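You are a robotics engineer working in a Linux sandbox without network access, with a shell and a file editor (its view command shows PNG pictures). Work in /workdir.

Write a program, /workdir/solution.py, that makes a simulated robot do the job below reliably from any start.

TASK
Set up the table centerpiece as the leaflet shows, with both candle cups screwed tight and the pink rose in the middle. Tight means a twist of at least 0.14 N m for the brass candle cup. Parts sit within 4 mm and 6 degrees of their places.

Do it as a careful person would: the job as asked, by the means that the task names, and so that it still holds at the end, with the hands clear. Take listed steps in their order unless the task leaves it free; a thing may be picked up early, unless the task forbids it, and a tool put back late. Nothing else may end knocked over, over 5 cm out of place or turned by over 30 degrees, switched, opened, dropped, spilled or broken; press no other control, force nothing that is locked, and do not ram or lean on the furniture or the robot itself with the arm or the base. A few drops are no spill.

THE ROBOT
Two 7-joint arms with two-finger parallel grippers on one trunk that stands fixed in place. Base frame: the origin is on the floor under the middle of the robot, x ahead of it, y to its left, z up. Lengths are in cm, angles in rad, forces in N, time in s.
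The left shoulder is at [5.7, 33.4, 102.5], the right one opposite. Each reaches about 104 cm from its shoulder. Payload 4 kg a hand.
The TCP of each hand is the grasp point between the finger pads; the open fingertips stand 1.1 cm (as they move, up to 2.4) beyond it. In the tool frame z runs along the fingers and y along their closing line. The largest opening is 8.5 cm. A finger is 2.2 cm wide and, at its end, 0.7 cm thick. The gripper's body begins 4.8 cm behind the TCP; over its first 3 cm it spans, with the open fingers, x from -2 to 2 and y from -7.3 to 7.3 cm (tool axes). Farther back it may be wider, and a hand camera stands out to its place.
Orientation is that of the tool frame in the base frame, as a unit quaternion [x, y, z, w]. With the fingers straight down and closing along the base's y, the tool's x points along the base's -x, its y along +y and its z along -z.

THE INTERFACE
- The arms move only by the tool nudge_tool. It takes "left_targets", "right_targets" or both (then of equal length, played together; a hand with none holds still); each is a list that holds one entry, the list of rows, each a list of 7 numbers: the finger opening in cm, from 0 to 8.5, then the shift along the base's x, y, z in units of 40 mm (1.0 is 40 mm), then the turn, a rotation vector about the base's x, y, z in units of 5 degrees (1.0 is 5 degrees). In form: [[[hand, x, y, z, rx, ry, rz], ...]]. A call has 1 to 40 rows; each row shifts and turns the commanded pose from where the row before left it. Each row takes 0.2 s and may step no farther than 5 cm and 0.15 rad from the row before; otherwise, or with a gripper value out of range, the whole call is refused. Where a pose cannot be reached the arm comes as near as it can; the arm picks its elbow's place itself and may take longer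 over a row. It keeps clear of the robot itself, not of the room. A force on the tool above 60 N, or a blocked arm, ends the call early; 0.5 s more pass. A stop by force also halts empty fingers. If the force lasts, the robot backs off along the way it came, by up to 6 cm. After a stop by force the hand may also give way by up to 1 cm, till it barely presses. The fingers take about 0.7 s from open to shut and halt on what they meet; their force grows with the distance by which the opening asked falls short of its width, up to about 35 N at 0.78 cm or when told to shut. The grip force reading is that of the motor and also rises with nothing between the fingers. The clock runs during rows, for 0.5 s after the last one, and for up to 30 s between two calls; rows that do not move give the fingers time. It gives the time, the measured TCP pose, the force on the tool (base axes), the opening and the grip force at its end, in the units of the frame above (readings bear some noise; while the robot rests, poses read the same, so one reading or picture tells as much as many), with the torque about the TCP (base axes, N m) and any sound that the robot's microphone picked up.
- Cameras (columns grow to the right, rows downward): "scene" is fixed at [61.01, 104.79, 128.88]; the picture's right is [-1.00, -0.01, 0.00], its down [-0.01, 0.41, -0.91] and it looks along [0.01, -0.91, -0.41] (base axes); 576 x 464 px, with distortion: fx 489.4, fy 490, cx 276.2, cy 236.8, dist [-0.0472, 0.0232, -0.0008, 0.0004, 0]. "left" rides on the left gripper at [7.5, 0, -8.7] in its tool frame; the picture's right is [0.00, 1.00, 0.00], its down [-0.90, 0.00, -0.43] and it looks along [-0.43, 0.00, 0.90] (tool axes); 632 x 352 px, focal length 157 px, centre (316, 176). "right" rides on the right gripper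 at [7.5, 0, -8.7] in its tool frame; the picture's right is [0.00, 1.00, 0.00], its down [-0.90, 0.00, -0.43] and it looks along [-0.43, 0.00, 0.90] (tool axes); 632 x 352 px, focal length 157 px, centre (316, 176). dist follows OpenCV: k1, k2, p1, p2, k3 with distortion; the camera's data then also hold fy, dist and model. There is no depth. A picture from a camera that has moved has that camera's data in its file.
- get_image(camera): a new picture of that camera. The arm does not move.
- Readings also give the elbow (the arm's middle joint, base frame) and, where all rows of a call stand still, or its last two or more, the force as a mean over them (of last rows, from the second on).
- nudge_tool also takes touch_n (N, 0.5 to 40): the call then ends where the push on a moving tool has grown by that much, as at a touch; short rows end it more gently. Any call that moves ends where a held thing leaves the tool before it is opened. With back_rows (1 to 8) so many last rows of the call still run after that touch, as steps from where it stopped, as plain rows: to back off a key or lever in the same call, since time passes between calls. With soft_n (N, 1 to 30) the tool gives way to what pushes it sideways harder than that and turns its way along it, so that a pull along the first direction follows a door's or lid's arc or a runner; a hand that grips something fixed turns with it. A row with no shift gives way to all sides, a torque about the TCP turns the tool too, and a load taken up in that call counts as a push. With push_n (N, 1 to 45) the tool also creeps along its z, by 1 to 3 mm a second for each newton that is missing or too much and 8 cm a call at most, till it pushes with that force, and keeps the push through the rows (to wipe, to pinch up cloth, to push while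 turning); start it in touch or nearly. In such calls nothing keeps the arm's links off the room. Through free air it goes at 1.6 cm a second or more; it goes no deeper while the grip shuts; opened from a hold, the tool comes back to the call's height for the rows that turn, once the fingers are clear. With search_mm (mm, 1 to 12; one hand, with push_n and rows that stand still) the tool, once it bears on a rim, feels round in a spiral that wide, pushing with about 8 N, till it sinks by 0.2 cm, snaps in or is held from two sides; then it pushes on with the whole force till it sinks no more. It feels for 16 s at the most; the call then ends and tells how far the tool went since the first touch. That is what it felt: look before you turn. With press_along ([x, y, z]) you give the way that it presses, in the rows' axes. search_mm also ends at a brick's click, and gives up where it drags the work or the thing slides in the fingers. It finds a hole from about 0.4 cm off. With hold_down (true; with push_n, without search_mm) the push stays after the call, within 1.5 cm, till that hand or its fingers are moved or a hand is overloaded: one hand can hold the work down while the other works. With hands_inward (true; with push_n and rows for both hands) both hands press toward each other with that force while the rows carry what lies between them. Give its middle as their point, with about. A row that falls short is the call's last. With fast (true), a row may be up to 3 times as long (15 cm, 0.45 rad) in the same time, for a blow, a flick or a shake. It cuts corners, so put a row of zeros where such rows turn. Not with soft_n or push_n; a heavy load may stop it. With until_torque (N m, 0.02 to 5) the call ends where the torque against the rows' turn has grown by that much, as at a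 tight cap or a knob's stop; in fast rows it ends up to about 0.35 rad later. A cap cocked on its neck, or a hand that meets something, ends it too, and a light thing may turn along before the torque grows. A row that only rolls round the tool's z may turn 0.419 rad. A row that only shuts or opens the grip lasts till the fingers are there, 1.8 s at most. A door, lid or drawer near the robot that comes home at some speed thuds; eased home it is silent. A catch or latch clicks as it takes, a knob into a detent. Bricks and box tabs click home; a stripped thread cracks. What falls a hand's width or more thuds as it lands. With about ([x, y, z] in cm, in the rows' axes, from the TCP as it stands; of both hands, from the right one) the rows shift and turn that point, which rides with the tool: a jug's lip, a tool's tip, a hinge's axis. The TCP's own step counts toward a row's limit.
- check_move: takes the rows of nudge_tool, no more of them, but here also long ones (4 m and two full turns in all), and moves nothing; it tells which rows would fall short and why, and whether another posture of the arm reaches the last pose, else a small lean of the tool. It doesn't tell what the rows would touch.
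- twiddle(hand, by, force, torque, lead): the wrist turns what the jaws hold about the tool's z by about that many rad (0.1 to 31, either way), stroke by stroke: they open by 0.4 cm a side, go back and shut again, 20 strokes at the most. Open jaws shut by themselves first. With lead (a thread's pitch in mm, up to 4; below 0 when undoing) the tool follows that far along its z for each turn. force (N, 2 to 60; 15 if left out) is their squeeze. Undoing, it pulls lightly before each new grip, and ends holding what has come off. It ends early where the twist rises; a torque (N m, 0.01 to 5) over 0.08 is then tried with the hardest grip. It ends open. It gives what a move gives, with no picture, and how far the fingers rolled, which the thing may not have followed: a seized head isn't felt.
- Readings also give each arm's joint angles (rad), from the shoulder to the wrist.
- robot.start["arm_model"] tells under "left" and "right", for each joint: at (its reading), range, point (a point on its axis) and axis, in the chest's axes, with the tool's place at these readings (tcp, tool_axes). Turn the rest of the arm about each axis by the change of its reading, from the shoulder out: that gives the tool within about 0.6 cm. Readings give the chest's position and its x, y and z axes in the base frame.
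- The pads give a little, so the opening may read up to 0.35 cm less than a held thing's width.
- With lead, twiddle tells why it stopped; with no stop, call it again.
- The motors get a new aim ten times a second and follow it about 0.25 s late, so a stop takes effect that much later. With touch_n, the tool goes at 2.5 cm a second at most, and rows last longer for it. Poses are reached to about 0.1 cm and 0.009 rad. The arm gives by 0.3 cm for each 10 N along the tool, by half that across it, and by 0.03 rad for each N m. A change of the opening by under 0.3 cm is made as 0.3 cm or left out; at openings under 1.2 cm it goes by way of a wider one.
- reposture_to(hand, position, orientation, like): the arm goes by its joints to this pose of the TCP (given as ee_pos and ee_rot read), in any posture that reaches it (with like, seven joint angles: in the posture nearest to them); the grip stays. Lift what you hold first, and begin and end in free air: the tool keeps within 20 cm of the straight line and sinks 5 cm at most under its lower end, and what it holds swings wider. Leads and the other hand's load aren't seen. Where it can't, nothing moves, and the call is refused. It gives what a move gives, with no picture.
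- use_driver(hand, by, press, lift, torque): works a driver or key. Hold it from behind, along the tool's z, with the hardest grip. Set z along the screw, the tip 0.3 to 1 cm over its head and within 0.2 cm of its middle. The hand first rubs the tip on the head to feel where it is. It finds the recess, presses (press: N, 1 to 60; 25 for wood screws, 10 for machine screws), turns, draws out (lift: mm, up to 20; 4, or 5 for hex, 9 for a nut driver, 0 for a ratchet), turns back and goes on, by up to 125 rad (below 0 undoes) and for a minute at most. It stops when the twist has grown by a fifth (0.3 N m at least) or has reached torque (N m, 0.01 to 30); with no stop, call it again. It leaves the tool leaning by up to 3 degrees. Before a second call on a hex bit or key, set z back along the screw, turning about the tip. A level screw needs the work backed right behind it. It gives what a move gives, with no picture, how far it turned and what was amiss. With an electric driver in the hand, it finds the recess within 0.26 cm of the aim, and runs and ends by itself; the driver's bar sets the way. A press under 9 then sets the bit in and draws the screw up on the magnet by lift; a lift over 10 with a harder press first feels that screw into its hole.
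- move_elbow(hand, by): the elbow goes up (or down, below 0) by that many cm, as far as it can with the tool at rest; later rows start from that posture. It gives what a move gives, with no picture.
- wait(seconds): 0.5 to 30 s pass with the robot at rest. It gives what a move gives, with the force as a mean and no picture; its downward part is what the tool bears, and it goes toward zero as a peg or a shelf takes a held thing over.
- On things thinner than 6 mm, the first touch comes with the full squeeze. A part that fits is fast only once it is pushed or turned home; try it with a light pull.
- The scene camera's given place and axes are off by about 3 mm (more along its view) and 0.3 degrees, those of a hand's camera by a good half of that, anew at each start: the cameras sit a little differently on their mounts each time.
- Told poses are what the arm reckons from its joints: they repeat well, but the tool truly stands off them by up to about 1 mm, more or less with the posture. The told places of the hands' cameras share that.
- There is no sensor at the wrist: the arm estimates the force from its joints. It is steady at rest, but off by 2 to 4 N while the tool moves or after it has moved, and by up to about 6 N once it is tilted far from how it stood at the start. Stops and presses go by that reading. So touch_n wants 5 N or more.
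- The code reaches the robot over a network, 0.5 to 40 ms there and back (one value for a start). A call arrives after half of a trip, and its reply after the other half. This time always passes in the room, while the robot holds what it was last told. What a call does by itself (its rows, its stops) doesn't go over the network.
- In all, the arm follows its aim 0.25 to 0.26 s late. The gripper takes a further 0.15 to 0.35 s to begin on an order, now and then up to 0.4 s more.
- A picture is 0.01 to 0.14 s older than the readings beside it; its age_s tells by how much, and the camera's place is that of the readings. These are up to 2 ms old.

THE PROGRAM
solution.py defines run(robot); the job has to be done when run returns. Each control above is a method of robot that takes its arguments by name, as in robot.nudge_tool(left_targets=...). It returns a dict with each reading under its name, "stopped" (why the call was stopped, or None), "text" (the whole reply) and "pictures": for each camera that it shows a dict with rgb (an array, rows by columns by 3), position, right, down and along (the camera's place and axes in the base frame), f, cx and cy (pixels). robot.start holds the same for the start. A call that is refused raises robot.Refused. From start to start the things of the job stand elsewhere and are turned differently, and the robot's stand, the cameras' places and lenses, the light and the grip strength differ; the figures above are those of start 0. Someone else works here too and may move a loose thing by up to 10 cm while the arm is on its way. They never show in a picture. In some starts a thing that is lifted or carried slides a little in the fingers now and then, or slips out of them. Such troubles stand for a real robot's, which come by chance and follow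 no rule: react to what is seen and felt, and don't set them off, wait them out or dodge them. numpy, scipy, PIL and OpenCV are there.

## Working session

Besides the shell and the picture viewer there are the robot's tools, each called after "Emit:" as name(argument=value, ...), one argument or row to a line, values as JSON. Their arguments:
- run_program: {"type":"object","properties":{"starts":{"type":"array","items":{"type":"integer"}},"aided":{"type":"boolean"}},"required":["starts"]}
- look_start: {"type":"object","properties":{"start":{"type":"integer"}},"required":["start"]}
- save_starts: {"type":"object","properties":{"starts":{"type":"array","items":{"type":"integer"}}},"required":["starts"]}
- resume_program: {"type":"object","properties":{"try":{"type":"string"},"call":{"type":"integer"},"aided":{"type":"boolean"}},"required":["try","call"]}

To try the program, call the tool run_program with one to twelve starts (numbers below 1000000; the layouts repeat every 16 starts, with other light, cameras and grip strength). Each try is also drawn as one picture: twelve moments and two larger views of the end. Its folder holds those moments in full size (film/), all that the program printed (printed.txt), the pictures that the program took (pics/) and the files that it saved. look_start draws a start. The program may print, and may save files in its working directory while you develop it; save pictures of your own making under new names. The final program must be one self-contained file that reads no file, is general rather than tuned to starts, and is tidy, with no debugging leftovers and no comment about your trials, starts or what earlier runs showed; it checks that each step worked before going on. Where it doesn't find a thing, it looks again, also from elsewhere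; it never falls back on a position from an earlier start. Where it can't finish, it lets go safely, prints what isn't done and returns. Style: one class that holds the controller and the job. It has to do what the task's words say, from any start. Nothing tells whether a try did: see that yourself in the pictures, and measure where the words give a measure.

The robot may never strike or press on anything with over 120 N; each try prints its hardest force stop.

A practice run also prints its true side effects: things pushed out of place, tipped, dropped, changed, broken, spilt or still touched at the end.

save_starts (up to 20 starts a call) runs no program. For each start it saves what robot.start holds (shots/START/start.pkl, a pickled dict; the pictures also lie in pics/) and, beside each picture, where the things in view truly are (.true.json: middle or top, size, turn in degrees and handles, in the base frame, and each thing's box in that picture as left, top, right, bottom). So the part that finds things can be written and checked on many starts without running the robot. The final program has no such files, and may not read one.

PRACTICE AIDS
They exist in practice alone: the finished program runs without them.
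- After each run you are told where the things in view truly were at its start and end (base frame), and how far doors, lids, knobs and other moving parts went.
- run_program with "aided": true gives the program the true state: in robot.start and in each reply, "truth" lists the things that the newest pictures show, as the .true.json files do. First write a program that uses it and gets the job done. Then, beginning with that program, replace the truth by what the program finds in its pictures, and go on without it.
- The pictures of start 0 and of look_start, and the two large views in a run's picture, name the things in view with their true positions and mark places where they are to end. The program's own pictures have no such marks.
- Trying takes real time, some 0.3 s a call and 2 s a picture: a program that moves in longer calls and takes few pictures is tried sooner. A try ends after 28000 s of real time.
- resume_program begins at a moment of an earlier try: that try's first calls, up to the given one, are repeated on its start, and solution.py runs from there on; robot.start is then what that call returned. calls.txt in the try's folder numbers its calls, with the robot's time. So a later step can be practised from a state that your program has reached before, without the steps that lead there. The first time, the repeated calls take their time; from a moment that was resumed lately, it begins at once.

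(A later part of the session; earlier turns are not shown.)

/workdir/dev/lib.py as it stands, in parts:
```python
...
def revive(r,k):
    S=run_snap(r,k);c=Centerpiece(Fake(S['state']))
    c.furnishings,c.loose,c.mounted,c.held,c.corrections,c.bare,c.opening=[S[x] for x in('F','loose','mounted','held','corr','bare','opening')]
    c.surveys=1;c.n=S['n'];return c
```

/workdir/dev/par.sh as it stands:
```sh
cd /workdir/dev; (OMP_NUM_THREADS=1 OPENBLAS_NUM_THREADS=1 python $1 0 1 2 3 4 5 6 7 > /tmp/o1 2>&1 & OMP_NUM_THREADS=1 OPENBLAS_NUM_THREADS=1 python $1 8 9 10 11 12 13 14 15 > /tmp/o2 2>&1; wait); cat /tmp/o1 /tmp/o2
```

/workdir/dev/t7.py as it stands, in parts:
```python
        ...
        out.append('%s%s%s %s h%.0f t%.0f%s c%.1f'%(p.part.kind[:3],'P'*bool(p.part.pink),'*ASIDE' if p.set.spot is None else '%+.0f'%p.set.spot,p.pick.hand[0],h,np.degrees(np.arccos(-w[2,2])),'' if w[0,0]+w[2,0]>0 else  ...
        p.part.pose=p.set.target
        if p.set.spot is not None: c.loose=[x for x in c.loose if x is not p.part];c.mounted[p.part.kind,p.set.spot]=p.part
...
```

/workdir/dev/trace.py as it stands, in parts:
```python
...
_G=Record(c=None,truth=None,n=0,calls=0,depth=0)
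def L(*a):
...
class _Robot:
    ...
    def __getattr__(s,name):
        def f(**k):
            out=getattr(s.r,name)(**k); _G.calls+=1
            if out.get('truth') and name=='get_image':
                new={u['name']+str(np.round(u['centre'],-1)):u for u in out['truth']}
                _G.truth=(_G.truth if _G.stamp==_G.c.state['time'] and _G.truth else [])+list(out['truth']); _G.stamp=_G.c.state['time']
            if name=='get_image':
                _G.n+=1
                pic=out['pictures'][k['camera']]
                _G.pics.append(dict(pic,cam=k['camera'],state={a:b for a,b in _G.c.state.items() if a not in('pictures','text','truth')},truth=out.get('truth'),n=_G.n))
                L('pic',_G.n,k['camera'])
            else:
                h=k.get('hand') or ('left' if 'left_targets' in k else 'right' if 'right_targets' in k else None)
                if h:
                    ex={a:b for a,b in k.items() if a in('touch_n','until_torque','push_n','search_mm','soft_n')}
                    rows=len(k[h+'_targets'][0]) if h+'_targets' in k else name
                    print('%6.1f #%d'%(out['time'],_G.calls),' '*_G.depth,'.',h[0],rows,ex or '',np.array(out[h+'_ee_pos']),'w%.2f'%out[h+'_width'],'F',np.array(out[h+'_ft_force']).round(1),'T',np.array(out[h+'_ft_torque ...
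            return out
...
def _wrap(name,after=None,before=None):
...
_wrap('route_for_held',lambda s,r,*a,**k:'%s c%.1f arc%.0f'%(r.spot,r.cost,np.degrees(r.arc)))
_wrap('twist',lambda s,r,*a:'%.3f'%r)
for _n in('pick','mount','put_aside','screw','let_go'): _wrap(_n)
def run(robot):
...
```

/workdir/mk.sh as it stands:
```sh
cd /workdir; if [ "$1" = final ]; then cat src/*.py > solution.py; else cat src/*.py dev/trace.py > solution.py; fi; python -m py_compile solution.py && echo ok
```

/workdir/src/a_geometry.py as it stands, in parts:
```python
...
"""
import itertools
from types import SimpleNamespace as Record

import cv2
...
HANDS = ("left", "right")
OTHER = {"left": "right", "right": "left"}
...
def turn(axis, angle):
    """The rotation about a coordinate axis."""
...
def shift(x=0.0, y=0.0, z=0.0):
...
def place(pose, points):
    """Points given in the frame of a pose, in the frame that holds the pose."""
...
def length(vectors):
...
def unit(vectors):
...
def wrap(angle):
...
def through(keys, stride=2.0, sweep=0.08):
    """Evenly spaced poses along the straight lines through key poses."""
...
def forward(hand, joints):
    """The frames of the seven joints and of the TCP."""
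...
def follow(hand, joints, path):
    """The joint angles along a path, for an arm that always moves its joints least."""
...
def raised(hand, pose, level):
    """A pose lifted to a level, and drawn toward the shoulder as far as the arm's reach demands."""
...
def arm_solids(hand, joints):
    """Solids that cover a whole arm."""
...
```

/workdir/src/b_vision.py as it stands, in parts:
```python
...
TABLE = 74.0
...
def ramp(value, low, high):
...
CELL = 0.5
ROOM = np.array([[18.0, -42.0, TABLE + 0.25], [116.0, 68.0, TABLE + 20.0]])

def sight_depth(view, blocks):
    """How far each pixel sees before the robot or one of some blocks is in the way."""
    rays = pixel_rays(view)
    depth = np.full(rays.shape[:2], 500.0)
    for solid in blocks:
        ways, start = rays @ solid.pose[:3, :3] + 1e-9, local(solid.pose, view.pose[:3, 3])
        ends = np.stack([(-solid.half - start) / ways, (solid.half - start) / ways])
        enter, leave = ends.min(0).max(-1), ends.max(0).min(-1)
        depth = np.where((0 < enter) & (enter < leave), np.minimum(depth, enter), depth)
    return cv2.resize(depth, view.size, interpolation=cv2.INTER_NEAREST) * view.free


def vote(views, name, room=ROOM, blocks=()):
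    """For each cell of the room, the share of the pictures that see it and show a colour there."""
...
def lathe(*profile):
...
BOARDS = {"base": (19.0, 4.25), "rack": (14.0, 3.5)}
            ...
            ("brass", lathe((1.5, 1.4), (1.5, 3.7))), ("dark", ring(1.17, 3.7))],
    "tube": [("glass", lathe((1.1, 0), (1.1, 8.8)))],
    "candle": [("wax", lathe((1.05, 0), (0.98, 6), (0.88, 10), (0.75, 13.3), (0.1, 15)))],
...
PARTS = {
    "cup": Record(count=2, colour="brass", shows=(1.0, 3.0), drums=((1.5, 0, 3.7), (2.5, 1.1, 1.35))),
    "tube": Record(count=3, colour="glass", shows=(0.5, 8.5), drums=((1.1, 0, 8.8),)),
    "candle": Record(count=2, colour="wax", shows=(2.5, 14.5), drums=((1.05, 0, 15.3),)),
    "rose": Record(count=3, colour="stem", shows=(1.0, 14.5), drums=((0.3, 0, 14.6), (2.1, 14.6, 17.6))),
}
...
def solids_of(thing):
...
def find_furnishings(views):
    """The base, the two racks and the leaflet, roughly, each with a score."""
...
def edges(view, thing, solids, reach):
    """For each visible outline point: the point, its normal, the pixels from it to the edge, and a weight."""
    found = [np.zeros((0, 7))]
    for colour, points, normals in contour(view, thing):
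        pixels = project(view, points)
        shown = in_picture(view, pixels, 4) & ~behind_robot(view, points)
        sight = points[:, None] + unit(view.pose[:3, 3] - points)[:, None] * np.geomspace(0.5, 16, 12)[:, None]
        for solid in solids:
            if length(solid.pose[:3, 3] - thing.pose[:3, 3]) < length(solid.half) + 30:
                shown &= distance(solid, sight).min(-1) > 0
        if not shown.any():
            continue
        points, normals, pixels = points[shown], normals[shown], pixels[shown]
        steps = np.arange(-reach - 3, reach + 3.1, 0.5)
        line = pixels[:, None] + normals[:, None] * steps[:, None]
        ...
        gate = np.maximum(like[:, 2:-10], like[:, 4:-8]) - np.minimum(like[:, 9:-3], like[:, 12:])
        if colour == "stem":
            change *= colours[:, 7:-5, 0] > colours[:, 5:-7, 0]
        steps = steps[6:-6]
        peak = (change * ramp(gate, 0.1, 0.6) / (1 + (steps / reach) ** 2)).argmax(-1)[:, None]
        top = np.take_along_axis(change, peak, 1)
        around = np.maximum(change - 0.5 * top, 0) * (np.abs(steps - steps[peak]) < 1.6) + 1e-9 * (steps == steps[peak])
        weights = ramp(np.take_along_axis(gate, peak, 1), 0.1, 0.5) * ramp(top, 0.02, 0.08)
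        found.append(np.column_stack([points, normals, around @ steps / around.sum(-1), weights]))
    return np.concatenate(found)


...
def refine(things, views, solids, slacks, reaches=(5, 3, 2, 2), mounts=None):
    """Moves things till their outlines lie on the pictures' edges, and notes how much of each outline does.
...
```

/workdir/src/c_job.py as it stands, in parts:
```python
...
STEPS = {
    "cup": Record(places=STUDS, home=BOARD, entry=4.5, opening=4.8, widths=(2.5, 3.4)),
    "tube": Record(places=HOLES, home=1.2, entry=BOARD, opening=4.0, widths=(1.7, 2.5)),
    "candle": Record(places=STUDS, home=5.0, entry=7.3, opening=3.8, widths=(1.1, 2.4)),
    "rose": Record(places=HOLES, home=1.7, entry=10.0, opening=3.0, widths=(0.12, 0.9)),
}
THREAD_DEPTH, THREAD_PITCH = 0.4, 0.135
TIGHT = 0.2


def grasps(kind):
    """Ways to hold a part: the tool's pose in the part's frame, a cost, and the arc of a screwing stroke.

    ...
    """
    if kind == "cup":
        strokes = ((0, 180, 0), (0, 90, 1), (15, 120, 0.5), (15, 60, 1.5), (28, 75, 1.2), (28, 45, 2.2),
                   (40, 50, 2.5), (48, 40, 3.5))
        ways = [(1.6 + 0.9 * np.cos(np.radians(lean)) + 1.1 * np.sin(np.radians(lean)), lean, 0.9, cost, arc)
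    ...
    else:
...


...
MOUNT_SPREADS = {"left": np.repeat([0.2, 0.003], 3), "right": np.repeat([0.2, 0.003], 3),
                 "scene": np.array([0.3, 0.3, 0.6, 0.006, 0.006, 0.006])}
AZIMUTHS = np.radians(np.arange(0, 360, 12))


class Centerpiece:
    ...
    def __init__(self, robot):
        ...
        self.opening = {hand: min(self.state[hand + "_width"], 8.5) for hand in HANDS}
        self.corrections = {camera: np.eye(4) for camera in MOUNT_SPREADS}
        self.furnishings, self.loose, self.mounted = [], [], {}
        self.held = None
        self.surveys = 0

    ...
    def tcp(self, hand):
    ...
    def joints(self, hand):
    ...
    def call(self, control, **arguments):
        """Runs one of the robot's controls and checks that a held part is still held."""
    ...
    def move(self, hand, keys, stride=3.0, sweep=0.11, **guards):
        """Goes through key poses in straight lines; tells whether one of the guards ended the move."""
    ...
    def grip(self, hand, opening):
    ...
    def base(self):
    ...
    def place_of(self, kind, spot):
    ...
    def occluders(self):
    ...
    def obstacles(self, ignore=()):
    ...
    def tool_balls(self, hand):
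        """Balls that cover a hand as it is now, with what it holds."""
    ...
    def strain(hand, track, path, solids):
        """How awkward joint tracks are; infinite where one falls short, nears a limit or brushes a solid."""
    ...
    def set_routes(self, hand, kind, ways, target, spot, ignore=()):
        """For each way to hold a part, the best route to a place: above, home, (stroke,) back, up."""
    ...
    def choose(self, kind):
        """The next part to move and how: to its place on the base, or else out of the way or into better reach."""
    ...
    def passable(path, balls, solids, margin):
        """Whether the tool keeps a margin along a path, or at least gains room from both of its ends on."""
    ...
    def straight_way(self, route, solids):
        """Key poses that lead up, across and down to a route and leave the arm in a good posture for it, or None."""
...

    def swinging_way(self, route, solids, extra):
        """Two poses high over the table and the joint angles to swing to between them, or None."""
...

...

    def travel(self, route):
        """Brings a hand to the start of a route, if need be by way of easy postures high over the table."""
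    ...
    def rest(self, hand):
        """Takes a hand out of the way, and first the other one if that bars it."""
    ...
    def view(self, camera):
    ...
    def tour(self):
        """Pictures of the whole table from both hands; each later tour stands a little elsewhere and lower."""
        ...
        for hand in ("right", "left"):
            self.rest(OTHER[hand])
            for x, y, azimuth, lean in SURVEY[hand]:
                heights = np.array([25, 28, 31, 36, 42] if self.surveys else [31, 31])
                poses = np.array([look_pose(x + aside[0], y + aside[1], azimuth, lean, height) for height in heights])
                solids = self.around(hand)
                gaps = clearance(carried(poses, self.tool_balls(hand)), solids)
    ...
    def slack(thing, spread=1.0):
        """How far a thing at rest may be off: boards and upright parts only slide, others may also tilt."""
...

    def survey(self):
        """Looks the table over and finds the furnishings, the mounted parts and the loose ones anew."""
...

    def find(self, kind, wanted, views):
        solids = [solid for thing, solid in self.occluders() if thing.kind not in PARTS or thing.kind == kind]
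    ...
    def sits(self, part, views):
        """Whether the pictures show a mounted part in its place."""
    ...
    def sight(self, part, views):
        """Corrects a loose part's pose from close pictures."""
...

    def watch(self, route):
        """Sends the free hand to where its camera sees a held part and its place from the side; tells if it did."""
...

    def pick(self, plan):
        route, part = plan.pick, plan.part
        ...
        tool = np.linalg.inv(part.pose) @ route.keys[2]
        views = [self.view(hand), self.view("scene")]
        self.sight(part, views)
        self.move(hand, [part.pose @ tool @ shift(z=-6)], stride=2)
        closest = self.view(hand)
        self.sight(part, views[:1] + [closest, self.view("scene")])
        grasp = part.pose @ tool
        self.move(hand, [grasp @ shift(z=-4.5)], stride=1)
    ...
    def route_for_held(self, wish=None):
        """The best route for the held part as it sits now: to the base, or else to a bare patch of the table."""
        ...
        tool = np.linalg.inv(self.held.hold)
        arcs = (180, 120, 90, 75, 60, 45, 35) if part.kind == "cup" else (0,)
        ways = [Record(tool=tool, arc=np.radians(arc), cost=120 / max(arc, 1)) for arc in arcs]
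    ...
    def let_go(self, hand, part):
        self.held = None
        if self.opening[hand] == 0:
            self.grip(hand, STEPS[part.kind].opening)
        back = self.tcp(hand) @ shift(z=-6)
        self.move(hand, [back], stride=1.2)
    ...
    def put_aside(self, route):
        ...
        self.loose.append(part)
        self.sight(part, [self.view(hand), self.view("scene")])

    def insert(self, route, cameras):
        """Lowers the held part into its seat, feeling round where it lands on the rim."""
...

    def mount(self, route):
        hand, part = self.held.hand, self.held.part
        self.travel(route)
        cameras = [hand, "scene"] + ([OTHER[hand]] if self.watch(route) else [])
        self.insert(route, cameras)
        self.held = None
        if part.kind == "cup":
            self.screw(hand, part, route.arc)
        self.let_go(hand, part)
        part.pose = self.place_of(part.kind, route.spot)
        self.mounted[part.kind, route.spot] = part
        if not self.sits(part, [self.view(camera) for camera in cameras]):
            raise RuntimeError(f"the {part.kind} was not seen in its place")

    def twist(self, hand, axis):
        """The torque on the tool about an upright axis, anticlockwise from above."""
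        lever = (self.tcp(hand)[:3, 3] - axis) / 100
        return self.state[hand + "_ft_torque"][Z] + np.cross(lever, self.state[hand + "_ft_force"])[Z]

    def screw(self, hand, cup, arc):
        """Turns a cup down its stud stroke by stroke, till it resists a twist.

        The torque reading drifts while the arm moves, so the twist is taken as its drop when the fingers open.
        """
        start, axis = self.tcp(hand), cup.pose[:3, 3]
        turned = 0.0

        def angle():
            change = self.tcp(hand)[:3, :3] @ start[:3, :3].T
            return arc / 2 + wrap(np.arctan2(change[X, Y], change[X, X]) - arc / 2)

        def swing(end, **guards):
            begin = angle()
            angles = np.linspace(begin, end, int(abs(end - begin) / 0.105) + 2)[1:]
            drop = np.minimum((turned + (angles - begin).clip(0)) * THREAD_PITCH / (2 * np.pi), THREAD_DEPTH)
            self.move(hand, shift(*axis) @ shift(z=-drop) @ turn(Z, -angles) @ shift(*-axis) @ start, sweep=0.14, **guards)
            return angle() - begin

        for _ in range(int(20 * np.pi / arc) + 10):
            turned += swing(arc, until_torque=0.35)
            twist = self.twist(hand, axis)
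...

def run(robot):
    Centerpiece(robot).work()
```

```bash
cd /workdir && cp -r src /tmp/src_bak_ctx5 && python - <<'EOF'
import re
p='src/b_vision.py'; s=open(p).read()
s=s.replace('''lathe((1.1, 0), (1.1, 8.8)))],''','''lathe((1.05, 0), (1.05, 8.8)))],''')
s=s.replace('''        if colour == "stem":
            change *= colours[:, 7:-5, 0] > colours[:, 5:-7, 0]
''','''        if colour == "stem":
            change *= colours[:, 7:-5, 0] > colours[:, 5:-7, 0]
        if colour == "glass":
            # Seen along its axis, glass shows no tint, so that any edge has to do.
            steep = np.abs(unit(view.pose[:3, 3] - points) @ thing.pose[:3, Z])
            gate = np.maximum(gate, 0.5 * ramp(steep, 0.75, 0.9)[:, None])
''')
open(p,'w').write(s)

p='src/c_job.py'; s=open(p).read()
def rep(a,b,n=1):
    global s
    assert s.count(a)>=1,a
    s=s.replace(a,b)
def cut(a,b,new):
    global s
    i=s.index(a); j=s.index(b,i)
    s=s[:i]+new+s[j:]
rep('home=5.0, entry=7.3','home=5.1, entry=7.3')
rep('''THREAD_DEPTH, THREAD_PITCH = 0.4, 0.135
TIGHT = 0.2
''','''THREAD_TURNS, THREAD_DEPTH = 3.0, 0.4
TIGHT = 0.22
''')
rep('''        strokes = ((0, 180, 0), (0, 90, 1), (15, 120, 0.5), (15, 60, 1.5), (28, 75, 1.2), (28, 45, 2.2),
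                   (40, 50, 2.5), (48, 40, 3.5))''','''        strokes = ((0, 180, 0), (0, 90, 1), (15, 120, 0.5), (15, 60, 1.5), (28, 90, 1.2), (28, 60, 1.8),
                   (28, 30, 3.2), (40, 60, 2.5), (48, 30, 4))''')
rep('arcs = (180, 120, 90, 75, 60, 45, 35)','arcs = (180, 120, 90, 60, 30)')
cut('    def swinging_way','    def travel','''    def swinging_way(self, route, solids):
        """Two postures high over the table to swing between, one above the hand and one above a route, or None."""
        hand, goal, here = route.hand, route.path[0], self.tcp(route.hand)
        for level in max(here[Z, 3], goal[Z, 3], TABLE + 28) + np.array([0, 5, 10, 16]):
            up, down = through([here, raised(hand, here, level)]), through([goal, raised(hand, goal, level)])
            rise, descent = follow(hand, self.joints(hand), up), follow(hand, route.track[0], down)
            swing = np.linspace(rise[-1], descent[-1], 40)
            path = forward(hand, swing)[7]
            if (self.passable(np.concatenate([up, path, down[::-1]]), self.tool_balls(hand), solids, 3.5)
                    and all(np.isfinite(self.strain(hand, track, poses, solids))
                            for track, poses in ((rise, up), (swing, path), (descent, down)))):
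                return rise[-1], descent[-1]
        return None

    def swing(self, hand, start, end):
        """Turns the joints evenly from one posture to another, in pieces small enough for the controller."""
        span, pose = np.abs(end - start).max(), forward(hand, end)[7]
        if span < 0.7:
            try:
                self.call("reposture_to", hand=hand, position=pose[:3, 3].tolist(), like=end.tolist(),
                          orientation=Rotation.from_matrix(pose[:3, :3]).as_quat().tolist())
                if self.state["stopped"]:
                    raise RuntimeError(f"the {hand} arm was stopped: {self.state['stopped']}")
                return
            except self.robot.Refused:
                if span < 0.1:
                    raise
        self.swing(hand, start, (start + end) / 2)
        self.swing(hand, (start + end) / 2, end)

    def go(self, route):
        """Brings a hand to the start of a route if there is a clear way; tells whether there was one."""
        hand = route.hand
        solids = self.obstacles() + arm_solids(OTHER[hand], self.joints(OTHER[hand]))
        keys = self.straight_way(route, solids)
        if not keys:
            postures = self.swinging_way(route, solids)
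            if not postures:
                return False
            self.move(hand, [forward(hand, postures[0])[7]])
            self.swing(hand, *postures)
        self.move(hand, keys or [route.path[0]])
        return True

''')
cut('    def survey','    def find(self','''    def find_boards(self, views):
        """Finds the furnishings; of a board's known place and a new one, that which fits the edges better wins."""
        found = find_furnishings(views)
        if self.furnishings:
            if found[0].pose[:3, X] @ self.base.pose[:3, X] < 0:
                found[0].pose = found[0].pose @ turn(Z, np.pi)
            boards, others = self.furnishings[:3] + found[:3], [p for p in self.occluders() if p[0].kind not in BOARDS]
            for board in boards:
                refine([board], views, others, [self.slack(board, 2)], (6, 4, 3, 2))
            boards.sort(key=lambda board: -board.support)
            racks = [board for board in boards if board.kind == "rack"]
            second = next(rack for rack in racks if length(rack.pose[:3, 3] - racks[0].pose[:3, 3]) > 14)
            found = [next(board for board in boards if board.kind == "base"), racks[0], second,
                     max(found[3], self.furnishings[3], key=lambda leaflet: min(leaflet.score, 0.4))]
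        if min(thing.score for thing in found) < 0.25:
            raise RuntimeError("the base, a rack or the leaflet is not in sight")
        self.furnishings = found

    def survey(self):
        """Looks the table over and finds all things anew; tells whether every part is accounted for."""
        views = self.tour()
        self.find_boards(views)
        self.loose, boards = [], self.furnishings[:3]
        spreads = {camera: spread / (3 if self.calibrated else 1) for camera, spread in MOUNT_SPREADS.items()}
        refine(boards, views, [pair for pair in self.occluders() if pair[0].kind not in PARTS],
               [self.slack(board, 2) for board in boards], (6, 4, 3, 2, 2), spreads)
        for (kind, spot), part in self.mounted.items():
            part.pose = self.place_of(kind, spot)
        for (kind, spot), part in reversed(list(self.mounted.items())):
            if (HOLDS.get(kind), spot) not in self.mounted and not self.sits(part, views):
                del self.mounted[kind, spot]
        for kind, step in STEPS.items():
            wanted = len(step.places) - sum(part.kind == kind for part in self.mounted.values())
            wanted -= self.held is not None and self.held.part.kind == kind
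            self.loose += self.find(kind, wanted, views) if wanted else []
        corrections = refine(boards + self.loose, views, self.occluders(),
                             [self.slack(thing) for thing in boards + self.loose], (3, 2, 2), spreads)
        if not self.calibrated:
            self.corrections, self.calibrated = corrections, True
        floor = np.array([[*ROOM[0, :2], TABLE], [*ROOM[1, :2], TABLE + CELL]])
        self.bare = vote(views, "grey", floor, [solids_of(board)[0] for board in boards])
        self.bare.share = ndimage.minimum_filter(ndimage.median_filter(self.bare.share, (5, 5, 1)), (9, 9, 1))
        count = len(self.loose) + len(self.mounted) + (self.held is not None)
        return count == sum(len(step.places) for step in STEPS.values())

''')
rep('''THREAD_TURNS, THREAD_DEPTH''','''HOLDS = {"cup": "candle", "tube": "rose"}
THREAD_TURNS, THREAD_DEPTH''')
rep('''        self.corrections = {camera: np.eye(4) for camera in MOUNT_SPREADS}
        self.furnishings, self.loose, self.mounted = [], [], {}
        self.held = None
''','''        self.corrections, self.calibrated = {camera: np.eye(4) for camera in MOUNT_SPREADS}, False
        self.furnishings, self.loose, self.mounted = [], [], {}
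        self.held = self.bare = None
''')
cut('    def sight','    def watch','''    def sight(self, part, hand):
        """Corrects where a loose part lies on the table, from a hand's close picture and the scene's."""
        before = part.pose
        middle = shift(*place(before, np.array([[0, 0, np.mean(PARTS[part.kind].shows)]]))[0])
        refine([part], [self.view(hand), self.view("scene")], self.occluders(),
               [(middle, np.array([0.3, 0.3, 0.03, 0.002, 0.002, 0.03]))], (6, 4, 3, 2))
        if part.support < 0.35:
            part.pose = before
            raise RuntimeError(f"the {part.kind} is no longer where it was")

''')
rep('''        views = [self.view(hand), self.view("scene")]
        self.sight(part, views)
''','''        self.sight(part, hand)
''')
rep('''        closest = self.view(hand)
        self.sight(part, views[:1] + [closest, self.view("scene")])
''','''        self.sight(part, hand)
''')
rep('''        self.sight(part, [self.view(hand), self.view("scene")])
''','''        self.sight(part, hand)
''')
cut('    def mount(','def run(robot)','''    def mount(self, route):
        hand, part = self.held.hand, self.held.part
        self.travel(route)
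        cameras = [hand, "scene"] + ([OTHER[hand]] if self.watch(route) else [])
        self.insert(route, cameras)
        self.held, self.mounted[part.kind, route.spot] = None, part
        part.turns, part.done = 0.0, part.kind != "cup"
        try:
            if not part.done:
                self.screw(hand, part, route.arc)
        finally:
            self.let_go(hand, part)
        part.pose = self.place_of(part.kind, route.spot)
        if not self.sits(part, [self.view(camera) for camera in cameras]):
            raise RuntimeError(f"the {part.kind} was not seen in its place")

    def screw(self, hand, cup, arc):
        """Turns a cup down its stud stroke by stroke, till it resists the twist twice running at the thread's end."""
        start, axis, first = self.tcp(hand), cup.pose[:3, 3], cup.turns

        def angle():
            change = self.tcp(hand)[:3, :3] @ start[:3, :3].T
            return arc / 2 + wrap(np.arctan2(change[X, Y], change[X, X]) - arc / 2)

        def stroke(end, **guards):
            begin = angle()
            angles = np.linspace(begin, end, int(abs(end - begin) / 0.105) + 2)[1:]
            turns = cup.turns + (angles - begin).clip(0) / (2 * np.pi)
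            drop = THREAD_DEPTH * (ramp(turns, 0, THREAD_TURNS) - ramp(first, 0, THREAD_TURNS))
            poses = shift(*axis) @ shift(z=-drop) @ turn(Z, -angles) @ shift(*-axis) @ start
            stopped = self.move(hand, poses, sweep=0.14, **guards)
            cup.turns += max(angle() - begin, 0) / (2 * np.pi)
            return stopped

        stops = 0
        for _ in range(int(4 * np.pi * THREAD_TURNS / arc) + 30):
            seating = cup.turns + (arc - angle()) / (2 * np.pi) > THREAD_TURNS - 0.1
            stops = stops + 1 if stroke(arc, until_torque=TIGHT if seating else 0.6) else 0
            # A cup that has stopped may also slip in the fingers, at a twist that is tight all the same.
            if (stops >= 2 and cup.turns > THREAD_TURNS + 0.15) or cup.turns > THREAD_TURNS + 1.5:
                cup.done = True
                return
            if angle() > arc - 0.15:
                self.grip(hand, STEPS["cup"].opening - 0.6)
                stroke(0)
                self.grip(hand, 0)
        raise RuntimeError("the cup does not turn down its stud")

    def tighten(self, spot):
        """Takes a new hold of a cup that sits on its stud, and goes on screwing it down."""
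        cup, ways = self.mounted["cup", spot], grasps("cup")
        found = [(route.cost + ways[group].cost, route) for hand in HANDS
                 for group, route in self.set_routes(hand, "cup", ways, cup.pose, spot, [cup]).items()]
        if not found:
            raise RuntimeError("the cup on its stud is out of reach")
        route = min(found, key=lambda pair: pair[0])[1]
        self.prepare(route)
        self.move(route.hand, [route.keys[1]], stride=0.5, touch_n=9)
        try:
            self.grip(route.hand, 0)
            self.screw(route.hand, cup, route.arc)
        finally:
            self.let_go(route.hand, cup)

    def missing(self):
        """The places that are not done yet, in the leaflet's order."""
        done = [key for key, part in self.mounted.items() if part.done]
        return [(kind, spot) for kind, step in STEPS.items() for spot in step.places if (kind, spot) not in done]

    def advance(self):
        """Moves one part."""
        wish = None
        if not self.held:
            kind, spot = self.missing()[0]
            if (kind, spot) in self.mounted:
                self.tighten(spot)
                return
            plan = self.choose(kind)
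            self.pick(plan)
            wish = plan.set
        self.rest(OTHER[self.held.hand])
        route = self.route_for_held(wish)
        if route.spot is None:
            self.put_aside(route)
        else:
            self.mount(route)

    def give_up(self):
        """Sets down what a hand still holds, on a bare patch or else right below, and draws both hands back."""
        def put_away():
            self.held.aside = True
            self.put_aside(self.route_for_held())

        def put_down():
            hand, part = self.held.hand, self.held.part
            self.move(hand, [shift(z=TABLE - self.tcp(hand)[Z, 3]) @ self.tcp(hand)], stride=0.4, touch_n=6)
            self.let_go(hand, part)

        for step in (put_away, put_down):
            with suppress(RuntimeError, self.robot.Refused):
                if self.held:
                    step()
        for hand in HANDS:
            with suppress(RuntimeError, self.robot.Refused):
                self.rest(hand)
        left = ", ".join(f"the {kind} at {spot:+.1f} cm" for kind, spot in self.missing())
        print(f"Not done, counted from the middle of the base: {left or 'the last check'}.")

    def work(self):
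        """Mounts part after part, and looks the table over at first, after each setback and at the end."""
        setbacks, known = 0, False
        while setbacks < MOST_SETBACKS:
            try:
                if not known and not self.survey():
                    self.survey()
                if not self.missing():
                    print("The centerpiece is set up.")
                    return
                self.advance()
                known = bool(self.missing())
            except (RuntimeError, self.robot.Refused) as trouble:
                print(f"Setback: {trouble}.")
                setbacks, known = setbacks + 1, False
        self.give_up()


''')
rep('''AZIMUTHS = np.radians(np.arange(0, 360, 12))
''','''AZIMUTHS = np.radians(np.arange(0, 360, 12))
MOST_SETBACKS = 14
''')
rep('''        self.rest(OTHER[hand])
        if abs(self.opening[hand] - step.opening) > 0.1:
            self.grip(hand, step.opening)
        self.travel(route)
        tool = np''','''        self.prepare(route)
        tool = np''')
rep('''    def pick(self, plan):''','''    def prepare(self, route):
        """Brings an empty hand to the start of a route, opened as that needs, with the other one out of the way."""
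        self.rest(OTHER[route.hand])
        if abs(self.opening[route.hand] - route.opening) > 0.1:
            self.grip(route.hand, route.opening)
        self.travel(route)

    def pick(self, plan):''')
rep('''        if self.opening[hand] == 0:
            self.grip(hand, STEPS[part.kind].opening)
        back''','''        self.grip(hand, STEPS[part.kind].opening)
        back''')
open(p,'w').write(s)
p='src/a_geometry.py'; s=open(p).read()
rep('import itertools\n','import itertools\nfrom contextlib import suppress\n')
open(p,'w').write(s)

p='dev/trace.py'; s=open(p).read()
rep('''_wrap('twist',lambda s,r,*a:'%.3f'%r)\n''','''_wrap('screw',lambda s,r,h,c,a:'turns %.2f'%c.turns)\n''')
rep("'put_aside','screw','let_go'","'put_aside','let_go','tighten','give_up'")
rep('''            out=getattr(s.r,name)(**k); _G.calls+=1
''','''            try: out=getattr(s.r,name)(**k)
            except s.Refused as e: L('REFUSED',name,str(e)[:80]); raise
            _G.calls+=1
''')
rep("def run(robot):\n    _G.c","MOST_SETBACKS=5\ndef run(robot):\n    _G.c")
open(p,'w').write(s)
EOF
sh mk.sh; grep -n "sound" runs/019_start3/printed.txt | head -3; sh dev/par.sh t7.py
```

```text
ok
Traceback (most recent call last):
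  File "/workdir/dev/t7.py", line 15, in <module>
    if not c.missing(): break
           ~~~~~~~~~^^
  File "/tmp/sol_4395.py", line 1444, in missing
    done = [key for key, part in self.mounted.items() if part.done]
                                                         ^^^^^^^^^
AttributeError: 'types.SimpleNamespace' object has no attribute 'done'
Traceback (most recent call last):
  File "/workdir/dev/t7.py", line 15, in <module>
    if not c.missing(): break
           ~~~~~~~~~^^
  File "/tmp/sol_4396.py", line 1444, in missing
    done = [key for key, part in self.mounted.items() if part.done]
                                                         ^^^^^^^^^
AttributeError: 'types.SimpleNamespace' object has no attribute 'done'
```

```bash
cd /workdir && sed -i 's/p.part.pose=p.set.target$/p.part.pose=p.set.target;p.part.done=True/' dev/t7.py && sed -i 's/c.surveys=1;c.n/c.surveys=1;c.calibrated=True;c.n/' dev/lib.py && sh dev/par.sh t6.py >/dev/null && sh dev/par.sh t7.py
```

```text
0 18s cup+16 l h3 t28 c1.3 | cup-16 l h3 t15 c0.6 | tub+7 l h7 t45 c0.7 | tub+0 l h7 t30 c0.1 | tub-7 l h7 t15 c-0.2 | can+16 l h8 t60 c0.6 | can-16 l h8 t60 c1.0 | ros+7 r h12 t84 c1.6 | ros-7 r h12 t84 c2.7 | rosP+0 l h12 t72d c2.2
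1 21s cup+16 l h3 t28 c1.8 | cup-16 l h3 t15 c0.6 | tub+7 l h7 t62 c1.2 | tub+0 r h7 t30 c0.0 | tub-7 l h7 t15 c-0.2 | can+16 l h8 t60 c0.5 | can-16 l h9 t45 c2.0 | ros+7 l h12 t84 c1.9 | ros-7 l h12 t84 c1.1 | rosP+0 l h12 t94 c1.6
2 16s cup+16 l h3 t15 c1.3 | ros*ASIDE l h9 t72d c6.8 | cup-16 l h3 t15 c0.6 | tub+7 l h7 t45 c0.8 | tub+0 l h7 t15 c-0.2 | tub-7 l h7 t15 c-0.2 | can+16 l h9 t45 c0.4 | can-16 l h8 t60 c1.0 | ros+7 l h13 t84 c2.3 | ros-7 l h12 t84d c1.6 | rosP+0 l h12 t84d c2.8
3 22s cup+16 l h3 t15 c0.9 | cup-16 r h3 t0 c0.4 | tub+7 l h7 t30 c0.1 | tub+0 l h7 t15 c-0.2 | tub-7 l h7 t15 c-0.2 | can+16 l h9 t45 c0.7 | can-16 l h8 t74 c1.4 | rosP+0 r h9 t84 c8.9 | ros+7 l h12 t84 c1.3 | ros-7 r h12 t84 c2.0
4 21s cup+16 l h3 t48 c4.4 | cup-16 l h3 t0 c0.4 | tub+7 l h7 t15 c-0.0 | tub+0 l h7 t15 c-0.1 | tub-7 l h7 t15 c-0.2 | can+16 l h11 t28 c0.9 | can-16 l h8 t60 c1.2 | rosP+0 r h12 t84 c1.3 | ros+7 l h12 t84 c2.0 | ros-7 l h12 t84 c3.0
5 23s cup+16 l h3 t15 c0.7 | cup-16 l h3 t0 c0.4 | tub+7 l h7 t62 c1.2 | tub+0 l h7 t15 c-0.0 | tub-7 l h7 t15 c-0.2 | can+16 r h8 t60 c0.8 | can-16 l h8 t60 c1.2 | ros+7 r h12 t84 c1.7 | ros-7 l h12 t84 c1.9 | rosP+0 l h12 t84 c1.8
6 19s cup+16 r h3 t0 c0.4 | cup-16 l h3 t15 c1.5 | tub-7 l h7 t45 c0.5 | tub+0 l h7 t15 c-0.2 | tub+7 l h7 t15 c-0.2 | can-16 l h8 t60 c-0.0 | can+16 l h9 t45 c0.7 | ros-7 r h11 t84 c2.0 | ros+7 r h12 t84d c2.1 | rosP+0 r h12 t84 c3.7
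7 20s cup-16 r h3 t0 c0.7 | cup+16 l h3 t0 c0.4 | tub+0 l h7 t45 c5.4 | tub+7 l h7 t15 c-0.0 | tub-7 l h7 t15 c-0.2 | can+16 l h11 t28 c1.0 | can-16 l h8 t60 c0.8 | ros+7 r h12 t72 c2.0 | rosP+0 r h12 t72d c1.9 | ros-7 r h12 t72 c2.8
8 21s cup-16 l h3 t15 c0.8 | cup+16 r h3 t0 c0.4 | tub-7 l h7 t30 c0.3 | tub+0 l h7 t30 c0.0 | tub+7 l h7 t15 c-0.2 | can-16 l h9 t45 c0.5 | can+16 l h8 t60 c0.6 | rosP+0 r h12 t84d c1.7 | ros-7 l h12 t84 c1.5 | ros+7 l h12 t84 c3.8
9 19s cup+16 l h3 t28 c2.7 | ros*ASIDE r h13 t72 c7.5 | cup-16 l h3 t0 c0.3 | tub+7 l h7 t15 c-0.2 | tub+0 l h7 t15 c-0.2 | tub-7 l h7 t15 c-0.2 | can+16 l h11 t82 c2.5 | can-16 r h11 t28 c0.8 | ros+7 l h12 t84 c1.7 | ros-7 r h12 t84 c1.8 | rosP+0 l h12 t84 c0.8
10 14s cup-16 l h3 t15d c2.8 | cup+16 l h3 t28 c2.0 | tub-7 l h7 t45 c1.7 | tub+0 l h7 t30 c0.1 | tub+7 l h7 t15 c-0.2 | can-16 l h11 t28 c0.8 | can+16 l h9 t45 c0.9 | ros-7 l h10 t94d c6.0 | rosP+0 r h12 t84 c1.3 | FAIL no rose can be brought to its place
11 24s cup+16 l h3 t40 c2.6 | cup-16 r h3 t0 c0.6 | tub+7 l h7 t15 c-0.2 | tub+0 l h7 t15 c-0.2 | tub-7 l h7 t15 c-0.2 | can+16 l h8 t60 c0.7 | can-16 l h9 t45 c0.6 | rosP+0 r h12 t72d c2.9 | ros+7 l h12 t84 c1.3 | ros-7 r h12 t84 c1.4
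12 20s cup-16 r h3 t0 c0.4 | cup+16 l h3 t15 c1.6 | tub+7 l h7 t30 c0.2 | tub+0 l h7 t15 c-0.2 | tub-7 r h7 t15 c-0.2 | can+16 l h9 t45 c0.5 | can-16 l h9 t45 c0.6 | rosP+0 r h12 t84 c6.2 | ros+7 l h12 t84 c3.6 | ros-7 l h12 t84 c3.9
13 23s cup-16 l h3 t15 c0.9 | cup+16 r h3 t0 c0.4 | tub-7 l h7 t45 c1.2 | tub+0 l h7 t15 c-0.1 | tub+7 l h7 t15 c-0.2 | can-16 l h9 t45 c0.6 | can+16 l h9 t45 c0.4 | ros-7 r h13 t84 c5.3 | rosP+0 r h13 t84 c3.7 | ros+7 r h12 t72 c3.4
14 20s cup+16 l h3 t15 c1.5 | cup-16 l h3 t15 c0.6 | tub+7 l h7 t30 c0.2 | tub+0 l h7 t30 c0.1 | tub-7 l h7 t15 c-0.2 | can+16 l h8 t60 c0.5 | can-16 l h8 t74 c1.1 | ros+7 l h12 t84 c1.6 | ros-7 l h12 t84 c1.2 | rosP+0 l h12 t94 c1.2
15 18s cup-16 l h3 t15 c1.5 | cup+16 r h3 t0 c0.4 | tub-7 l h7 t30 c0.0 | tub+0 l h7 t30 c0.1 | tub+7 l h7 t15 c-0.2 | can-16 r h9 t45 c2.3 | can+16 l h9 t45 c0.9 | ros-7 l h12 t84 c1.7 | rosP+0 r h12 t84 c2.6 | FAIL no rose can be brought to its place
```

Emit:
run_program(
  starts=[0,1,2,4,5,7],
  aided=true,
)

```text
start 0: the program ran to its end; ended at 848 s after 534 calls; force stops 0; side effects: none; picture: runs/027_start0/film.png
truly, at the start (base frame, cm): centerpiece base middle [69.8, 19.5, 76.2], turned -136.0 degrees; glass tube vase middle [78.2, 41.9, 78.4], turned -158.0 degrees; white silk rose middle [39.0, 12.1, 75.2], turned 118.0 degrees; glass tube vase middle [88.4, 17.8, 78.4], turned -162.0 degrees; pink silk rose middle [66.5, -6.1, 75.2], turned -159.0 degrees; glass tube vase middle [91.6, 48.4, 78.4], turned 101.0 degrees; white silk rose middle [48.7, 1.1, 83.4], turned -57.0 degrees; red taper candle middle [97.6, 31.8, 82.7], turned -135.0 degrees; red taper candle middle [58.4, -9.1, 82.7], turned -137.0 degrees; brass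 candle cup middle [66.5, 33.9, 75.8], turned 83.0 degrees; brass candle cup middle [57.6, 21.6, 75.8], turned -134.0 degrees; rose holder middle [51.2, -1.5, 75.8], turned -137.0 degrees
truly, at the end (base frame, cm): centerpiece base middle [69.7, 19.7, 76.2], turned -137.0 degrees; glass tube vase middle [64.6, 15.0, 79.6], turned 173.0 degrees; white silk rose middle [65.0, 14.5, 84.6], turned 70.0 degrees; glass tube vase middle [69.7, 19.7, 79.6], turned -166.0 degrees; pink silk rose middle [66.5, -6.1, 75.2], turned -159.0 degrees; glass tube vase middle [74.8, 24.5, 79.6], turned 60.0 degrees; white silk rose middle [75.1, 25.0, 84.6], turned -122.0 degrees; red taper candle middle [58.4, 9.2, 86.6], turned -175.0 degrees; red taper candle middle [81.0, 30.3, 86.6], turned -45.0 degrees; brass candle cup middle [81.0, 30.3, 79.5], turned 114.0 degrees; brass candle cup middle [58.4, 9.1, 79.5], turned -163.0 degrees; rose holder middle [51.3, -1.5, 75.8], turned -137.0 degrees; centerpiece leaflet middle [94.9, 0.0, 87.3], turned -129.0 degrees; vase holder middle [90.2, 39.2, 75.8], turned -135.0 degrees
Setback: the right arm has no clear way.
Setback: the right arm has no clear way.
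Setback: the right arm has no clear way.
Setback: the right arm has no clear way.
Setback: the right arm has no clear way.
Not done, counted from the middle of the base: the rose at +0.0 cm.
t=848 calls=534

start 1: the program ran to its end; ended at 884 s after 551 calls; force stops 0; side effects: none; picture: runs/027_start1/film.png
truly, at the start (base frame, cm): centerpiece base middle [67.3, 8.5, 76.2], turned -135.0 degrees; glass tube vase middle [67.2, 31.7, 78.4], turned -79.0 degrees; white silk rose middle [39.7, 6.3, 75.2], turned -66.0 degrees; glass tube vase middle [101.8, 25.2, 78.4], turned 49.0 degrees; pink silk rose middle [69.6, -6.2, 75.8], turned -21.0 degrees; glass tube vase middle [79.7, 6.9, 78.4], turned 57.0 degrees; white silk rose middle [48.1, -11.8, 83.4], turned -60.0 degrees; red taper candle middle [96.7, 18.2, 82.7], turned -137.0 degrees; red taper candle middle [57.1, -22.6, 82.7], turned -140.0 degrees; brass candle cup middle [72.5, -5.7, 75.8], turned 46.0 degrees; brass candle cup middle [60.6, 15.6, 75.8], turned -152.0 degrees; rose holder middle [50.4, -14.5, 75.8], turned -140.0 degrees
truly, at the end (base frame, cm): centerpiece base middle [67.1, 8.5, 76.2], turned -136.0 degrees; glass tube vase middle [62.1, 3.6, 79.6], turned -106.0 degrees; white silk rose middle [62.6, 3.4, 84.6], turned 42.0 degrees; glass tube vase middle [72.1, 13.4, 79.6], turned 22.0 degrees; pink silk rose middle [66.7, 8.2, 84.6], turned 54.0 degrees; glass tube vase middle [67.1, 8.5, 79.6], turned 66.0 degrees; white silk rose middle [71.6, 13.6, 84.6], turned -17.0 degrees; red taper candle middle [55.9, -2.3, 86.6], turned -177.0 degrees; red taper candle middle [78.2, 19.2, 86.6], turned -60.0 degrees; brass candle cup middle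 [78.2, 19.3, 79.5], turned 115.0 degrees; brass candle cup middle [56.0, -2.3, 79.5], turned 172.0 degrees; rose holder middle [50.4, -14.5, 75.8], turned -140.0 degrees
The centerpiece is set up.
t=884 calls=551

start 2: the program ran to its end; ended at 1175 s after 792 calls; force stops 0; side effects: cp candle0 on the floor; picture: runs/027_start2/film.png
truly, at the start (base frame, cm): centerpiece base middle [65.4, 21.2, 76.2], turned -132.0 degrees; glass tube vase middle [94.8, 46.4, 78.4], turned -92.0 degrees; white silk rose middle [40.2, 21.2, 75.0], turned 55.0 degrees; glass tube vase middle [60.1, 42.7, 78.4], turned -85.0 degrees; pink silk rose middle [44.0, -2.0, 75.2], turned -129.0 degrees; glass tube vase middle [68.8, 47.4, 78.4], turned -121.0 degrees; white silk rose middle [60.5, 5.5, 77.1], turned 79.0 degrees; red taper candle middle [92.6, 32.0, 82.7], turned -139.0 degrees; red taper candle middle [55.2, -3.5, 82.7], turned -135.0 degrees; brass candle cup middle [79.0, 20.0, 75.8], turned 74.0 degrees; brass candle cup middle [65.2, 38.6, 75.8], turned -157.0 degrees; rose holder middle [47.7, 3.9, 75.8], turned -135.0 degrees
truly, at the end (base frame, cm): centerpiece base middle [65.4, 21.2, 76.2], turned -131.0 degrees; glass tube vase middle [70.0, 26.5, 79.6], turned -130.0 degrees; white silk rose middle [40.2, 21.2, 75.0], turned 55.0 degrees; glass tube vase middle [65.4, 21.2, 79.6], turned -108.0 degrees; pink silk rose middle [44.0, -2.0, 75.2], turned -129.0 degrees; glass tube vase middle [60.8, 16.0, 79.6], turned -145.0 degrees; white silk rose middle [53.8, 31.8, 75.2], turned 130.0 degrees; red taper candle middle [62.5, 48.2, 0.9], turned -95.0 degrees; red taper candle middle [75.7, 32.9, 86.6], turned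 -75.0 degrees; brass candle cup middle [55.2, 9.6, 79.5], turned 74.0 degrees; brass candle cup middle [75.6, 32.9, 79.5], turned -175.0 degrees
Setback: the cup does not turn down its stud.
Setback: the cup does not turn down its stud.
Setback: the candle does not go into its place.
Setback: the candle does not go into its place.
Setback: there is no place within reach for the held candle.
Not done, counted from the middle of the base: the candle at -15.5 cm, the rose at -7.0 cm, the rose at +0.0 cm, the rose at +7.0 cm.
t=1175 calls=792

start 4: the program ran to its end; ended at 1221 s after 788 calls; force stops 0; side effects: none; picture: runs/027_start4/film.png
truly, at the start (base frame, cm): centerpiece base middle [64.3, 26.2, 76.2], turned -135.0 degrees; glass tube vase middle [80.8, 21.1, 78.4], turned -82.0 degrees; white silk rose middle [32.7, 24.6, 75.2], turned 127.0 degrees; glass tube vase middle [53.7, 38.5, 78.4], turned -115.0 degrees; pink silk rose middle [59.9, 6.9, 75.2], turned -99.0 degrees; glass tube vase middle [69.2, 49.9, 78.4], turned -129.0 degrees; white silk rose middle [42.8, 7.0, 83.4], turned -60.0 degrees; red taper candle middle [90.8, 40.2, 82.7], turned -134.0 degrees; red taper candle middle [52.0, -3.7, 82.7], turned -140.0 degrees; brass candle cup middle [96.3, 53.0, 75.8], turned 80.0 degrees; brass candle cup middle [47.6, 26.9, 75.8], turned -161.0 degrees; rose holder middle [45.2, 4.3, 75.8], turned -140.0 degrees
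truly, at the end (base frame, cm): centerpiece base middle [64.2, 26.2, 76.2], turned -135.0 degrees; glass tube vase middle [69.2, 31.2, 79.6], turned -73.0 degrees; white silk rose middle [58.8, 21.5, 84.6], turned -4.0 degrees; glass tube vase middle [64.2, 26.2, 79.6], turned -129.0 degrees; pink silk rose middle [63.7, 26.5, 84.6], turned 64.0 degrees; glass tube vase middle [59.3, 21.3, 79.6], turned -156.0 degrees; white silk rose middle [69.0, 31.7, 84.6], turned -136.0 degrees; red taper candle middle [53.3, 15.2, 86.6], turned 175.0 degrees; red taper candle middle [75.1, 37.2, 86.6], turned -119.0 degrees; brass candle cup middle [75.1, 37.2, 79.5], turned 124.0 degrees; brass candle cup middle [53.3, 15.2, 79.5], turned -163.0 degrees
Setback: the cup does not turn down its stud.
Setback: no rose can be brought to its place.
Setback: no rose is in sight.
Setback: no rose can be brought to its place.
Setback: no rose can be brought to its place.
Not done, counted from the middle of the base: the rose at -7.0 cm.
t=1220 calls=788

start 5: the program ran to its end; ended at 1183 s after 761 calls; force stops 0; side effects: none; picture: runs/027_start5/film.png
truly, at the start (base frame, cm): centerpiece base middle [62.0, 24.6, 76.2], turned -135.0 degrees; glass tube vase middle [92.2, 41.7, 78.4], turned -106.0 degrees; white silk rose middle [34.2, 19.0, 75.2], turned -77.0 degrees; glass tube vase middle [52.4, 35.6, 78.4], turned 150.0 degrees; pink silk rose middle [54.8, 0.1, 75.2], turned 168.0 degrees; glass tube vase middle [78.6, 23.0, 78.4], turned 62.0 degrees; white silk rose middle [37.4, 5.6, 83.4], turned -45.0 degrees; red taper candle middle [90.0, 32.3, 82.7], turned -136.0 degrees; red taper candle middle [49.0, -2.5, 82.7], turned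 -125.0 degrees; brass candle cup middle [69.7, 13.5, 75.8], turned -66.0 degrees; brass candle cup middle [45.3, 28.3, 75.8], turned -114.0 degrees; rose holder middle [40.4, 3.6, 75.8], turned -125.0 degrees; centerpiece leaflet middle [76.5, -5.1, 87.3], turned -132.0 degrees
truly, at the end (base frame, cm): centerpiece base middle [61.9, 24.6, 76.2], turned -134.0 degrees; glass tube vase middle [66.9, 29.6, 79.6], turned -156.0 degrees; white silk rose middle [66.3, 29.6, 84.6], turned 164.0 degrees; glass tube vase middle [61.9, 24.6, 79.6], turned 112.0 degrees; pink silk rose middle [61.7, 25.1, 84.6], turned 14.0 degrees; glass tube vase middle [57.1, 19.6, 79.6], turned 60.0 degrees; white silk rose middle [56.6, 19.9, 84.6], turned -11.0 degrees; red taper candle middle [51.1, 13.5, 86.6], turned 114.0 degrees; red taper candle middle [72.8, 35.6, 86.6], turned -163.0 degrees; brass candle cup middle [72.8, 35.6, 79.5], turned -20.0 degrees; brass candle cup middle [51.1, 13.5, 79.5], turned -118.0 degrees
Setback: the cup is no longer where it was.
Setback: the left arm has no clear way.
Setback: the left arm has no clear way.
Setback: no rose can be brought to its place.
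Setback: no rose can be brought to its place.
Not done, counted from the middle of the base: the rose at +7.0 cm.
t=1183 calls=761

start 7: the program ran to its end; ended at 1211 s after 833 calls; force stops 0; side effects: cp candle0 on the floor; picture: runs/027_start7/film.png
truly, at the start (base frame, cm): centerpiece base middle [56.5, 23.8, 76.2], turned -119.0 degrees; glass tube vase middle [74.5, 19.1, 78.4], turned 128.0 degrees; white silk rose middle [28.7, 11.9, 83.4], turned -127.0 degrees; glass tube vase middle [77.9, 23.2, 78.4], turned 95.0 degrees; pink silk rose middle [65.3, 9.6, 75.2], turned -63.0 degrees; glass tube vase middle [91.6, 27.4, 78.4], turned 14.0 degrees; white silk rose middle [54.9, -9.3, 75.2], turned 23.0 degrees; red taper candle middle [84.9, 34.1, 82.7], turned -162.0 degrees; red taper candle middle [45.5, -0.8, 82.7], turned -127.0 degrees; brass candle cup middle [46.8, 33.7, 75.8], turned -51.0 degrees; brass candle cup middle [36.0, 25.8, 75.8], turned 49.0 degrees; rose holder middle [37.1, 5.6, 75.8], turned -127.0 degrees
truly, at the end (base frame, cm): centerpiece base middle [56.5, 23.6, 76.2], turned -119.0 degrees; glass tube vase middle [53.2, 17.5, 79.6], turned 118.0 degrees; white silk rose middle [28.7, 11.9, 83.4], turned -127.0 degrees; glass tube vase middle [56.5, 23.6, 79.6], turned 61.0 degrees; pink silk rose middle [65.3, 9.6, 75.2], turned -63.0 degrees; glass tube vase middle [59.9, 29.7, 79.6], turned 27.0 degrees; white silk rose middle [54.9, -9.3, 75.2], turned 23.0 degrees; red taper candle middle [49.7, 51.8, 0.9], turned -43.0 degrees; red taper candle middle [64.0, 37.2, 86.6], turned -66.0 degrees; brass candle cup middle [64.0, 37.2, 79.5], turned -33.0 degrees; brass candle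 cup middle [49.0, 10.1, 79.5], turned 84.0 degrees
Setback: the cup slipped out of the fingers.
Setback: the candle does not go into its place.
Setback: the candle does not go into its place.
Setback: there is no place within reach for the held candle.
Setback: there is no place within reach for the held candle.
Not done, counted from the middle of the base: the candle at +15.5 cm, the rose at -7.0 cm, the rose at +0.0 cm, the rose at +7.0 cm.
t=1211 calls=831
```

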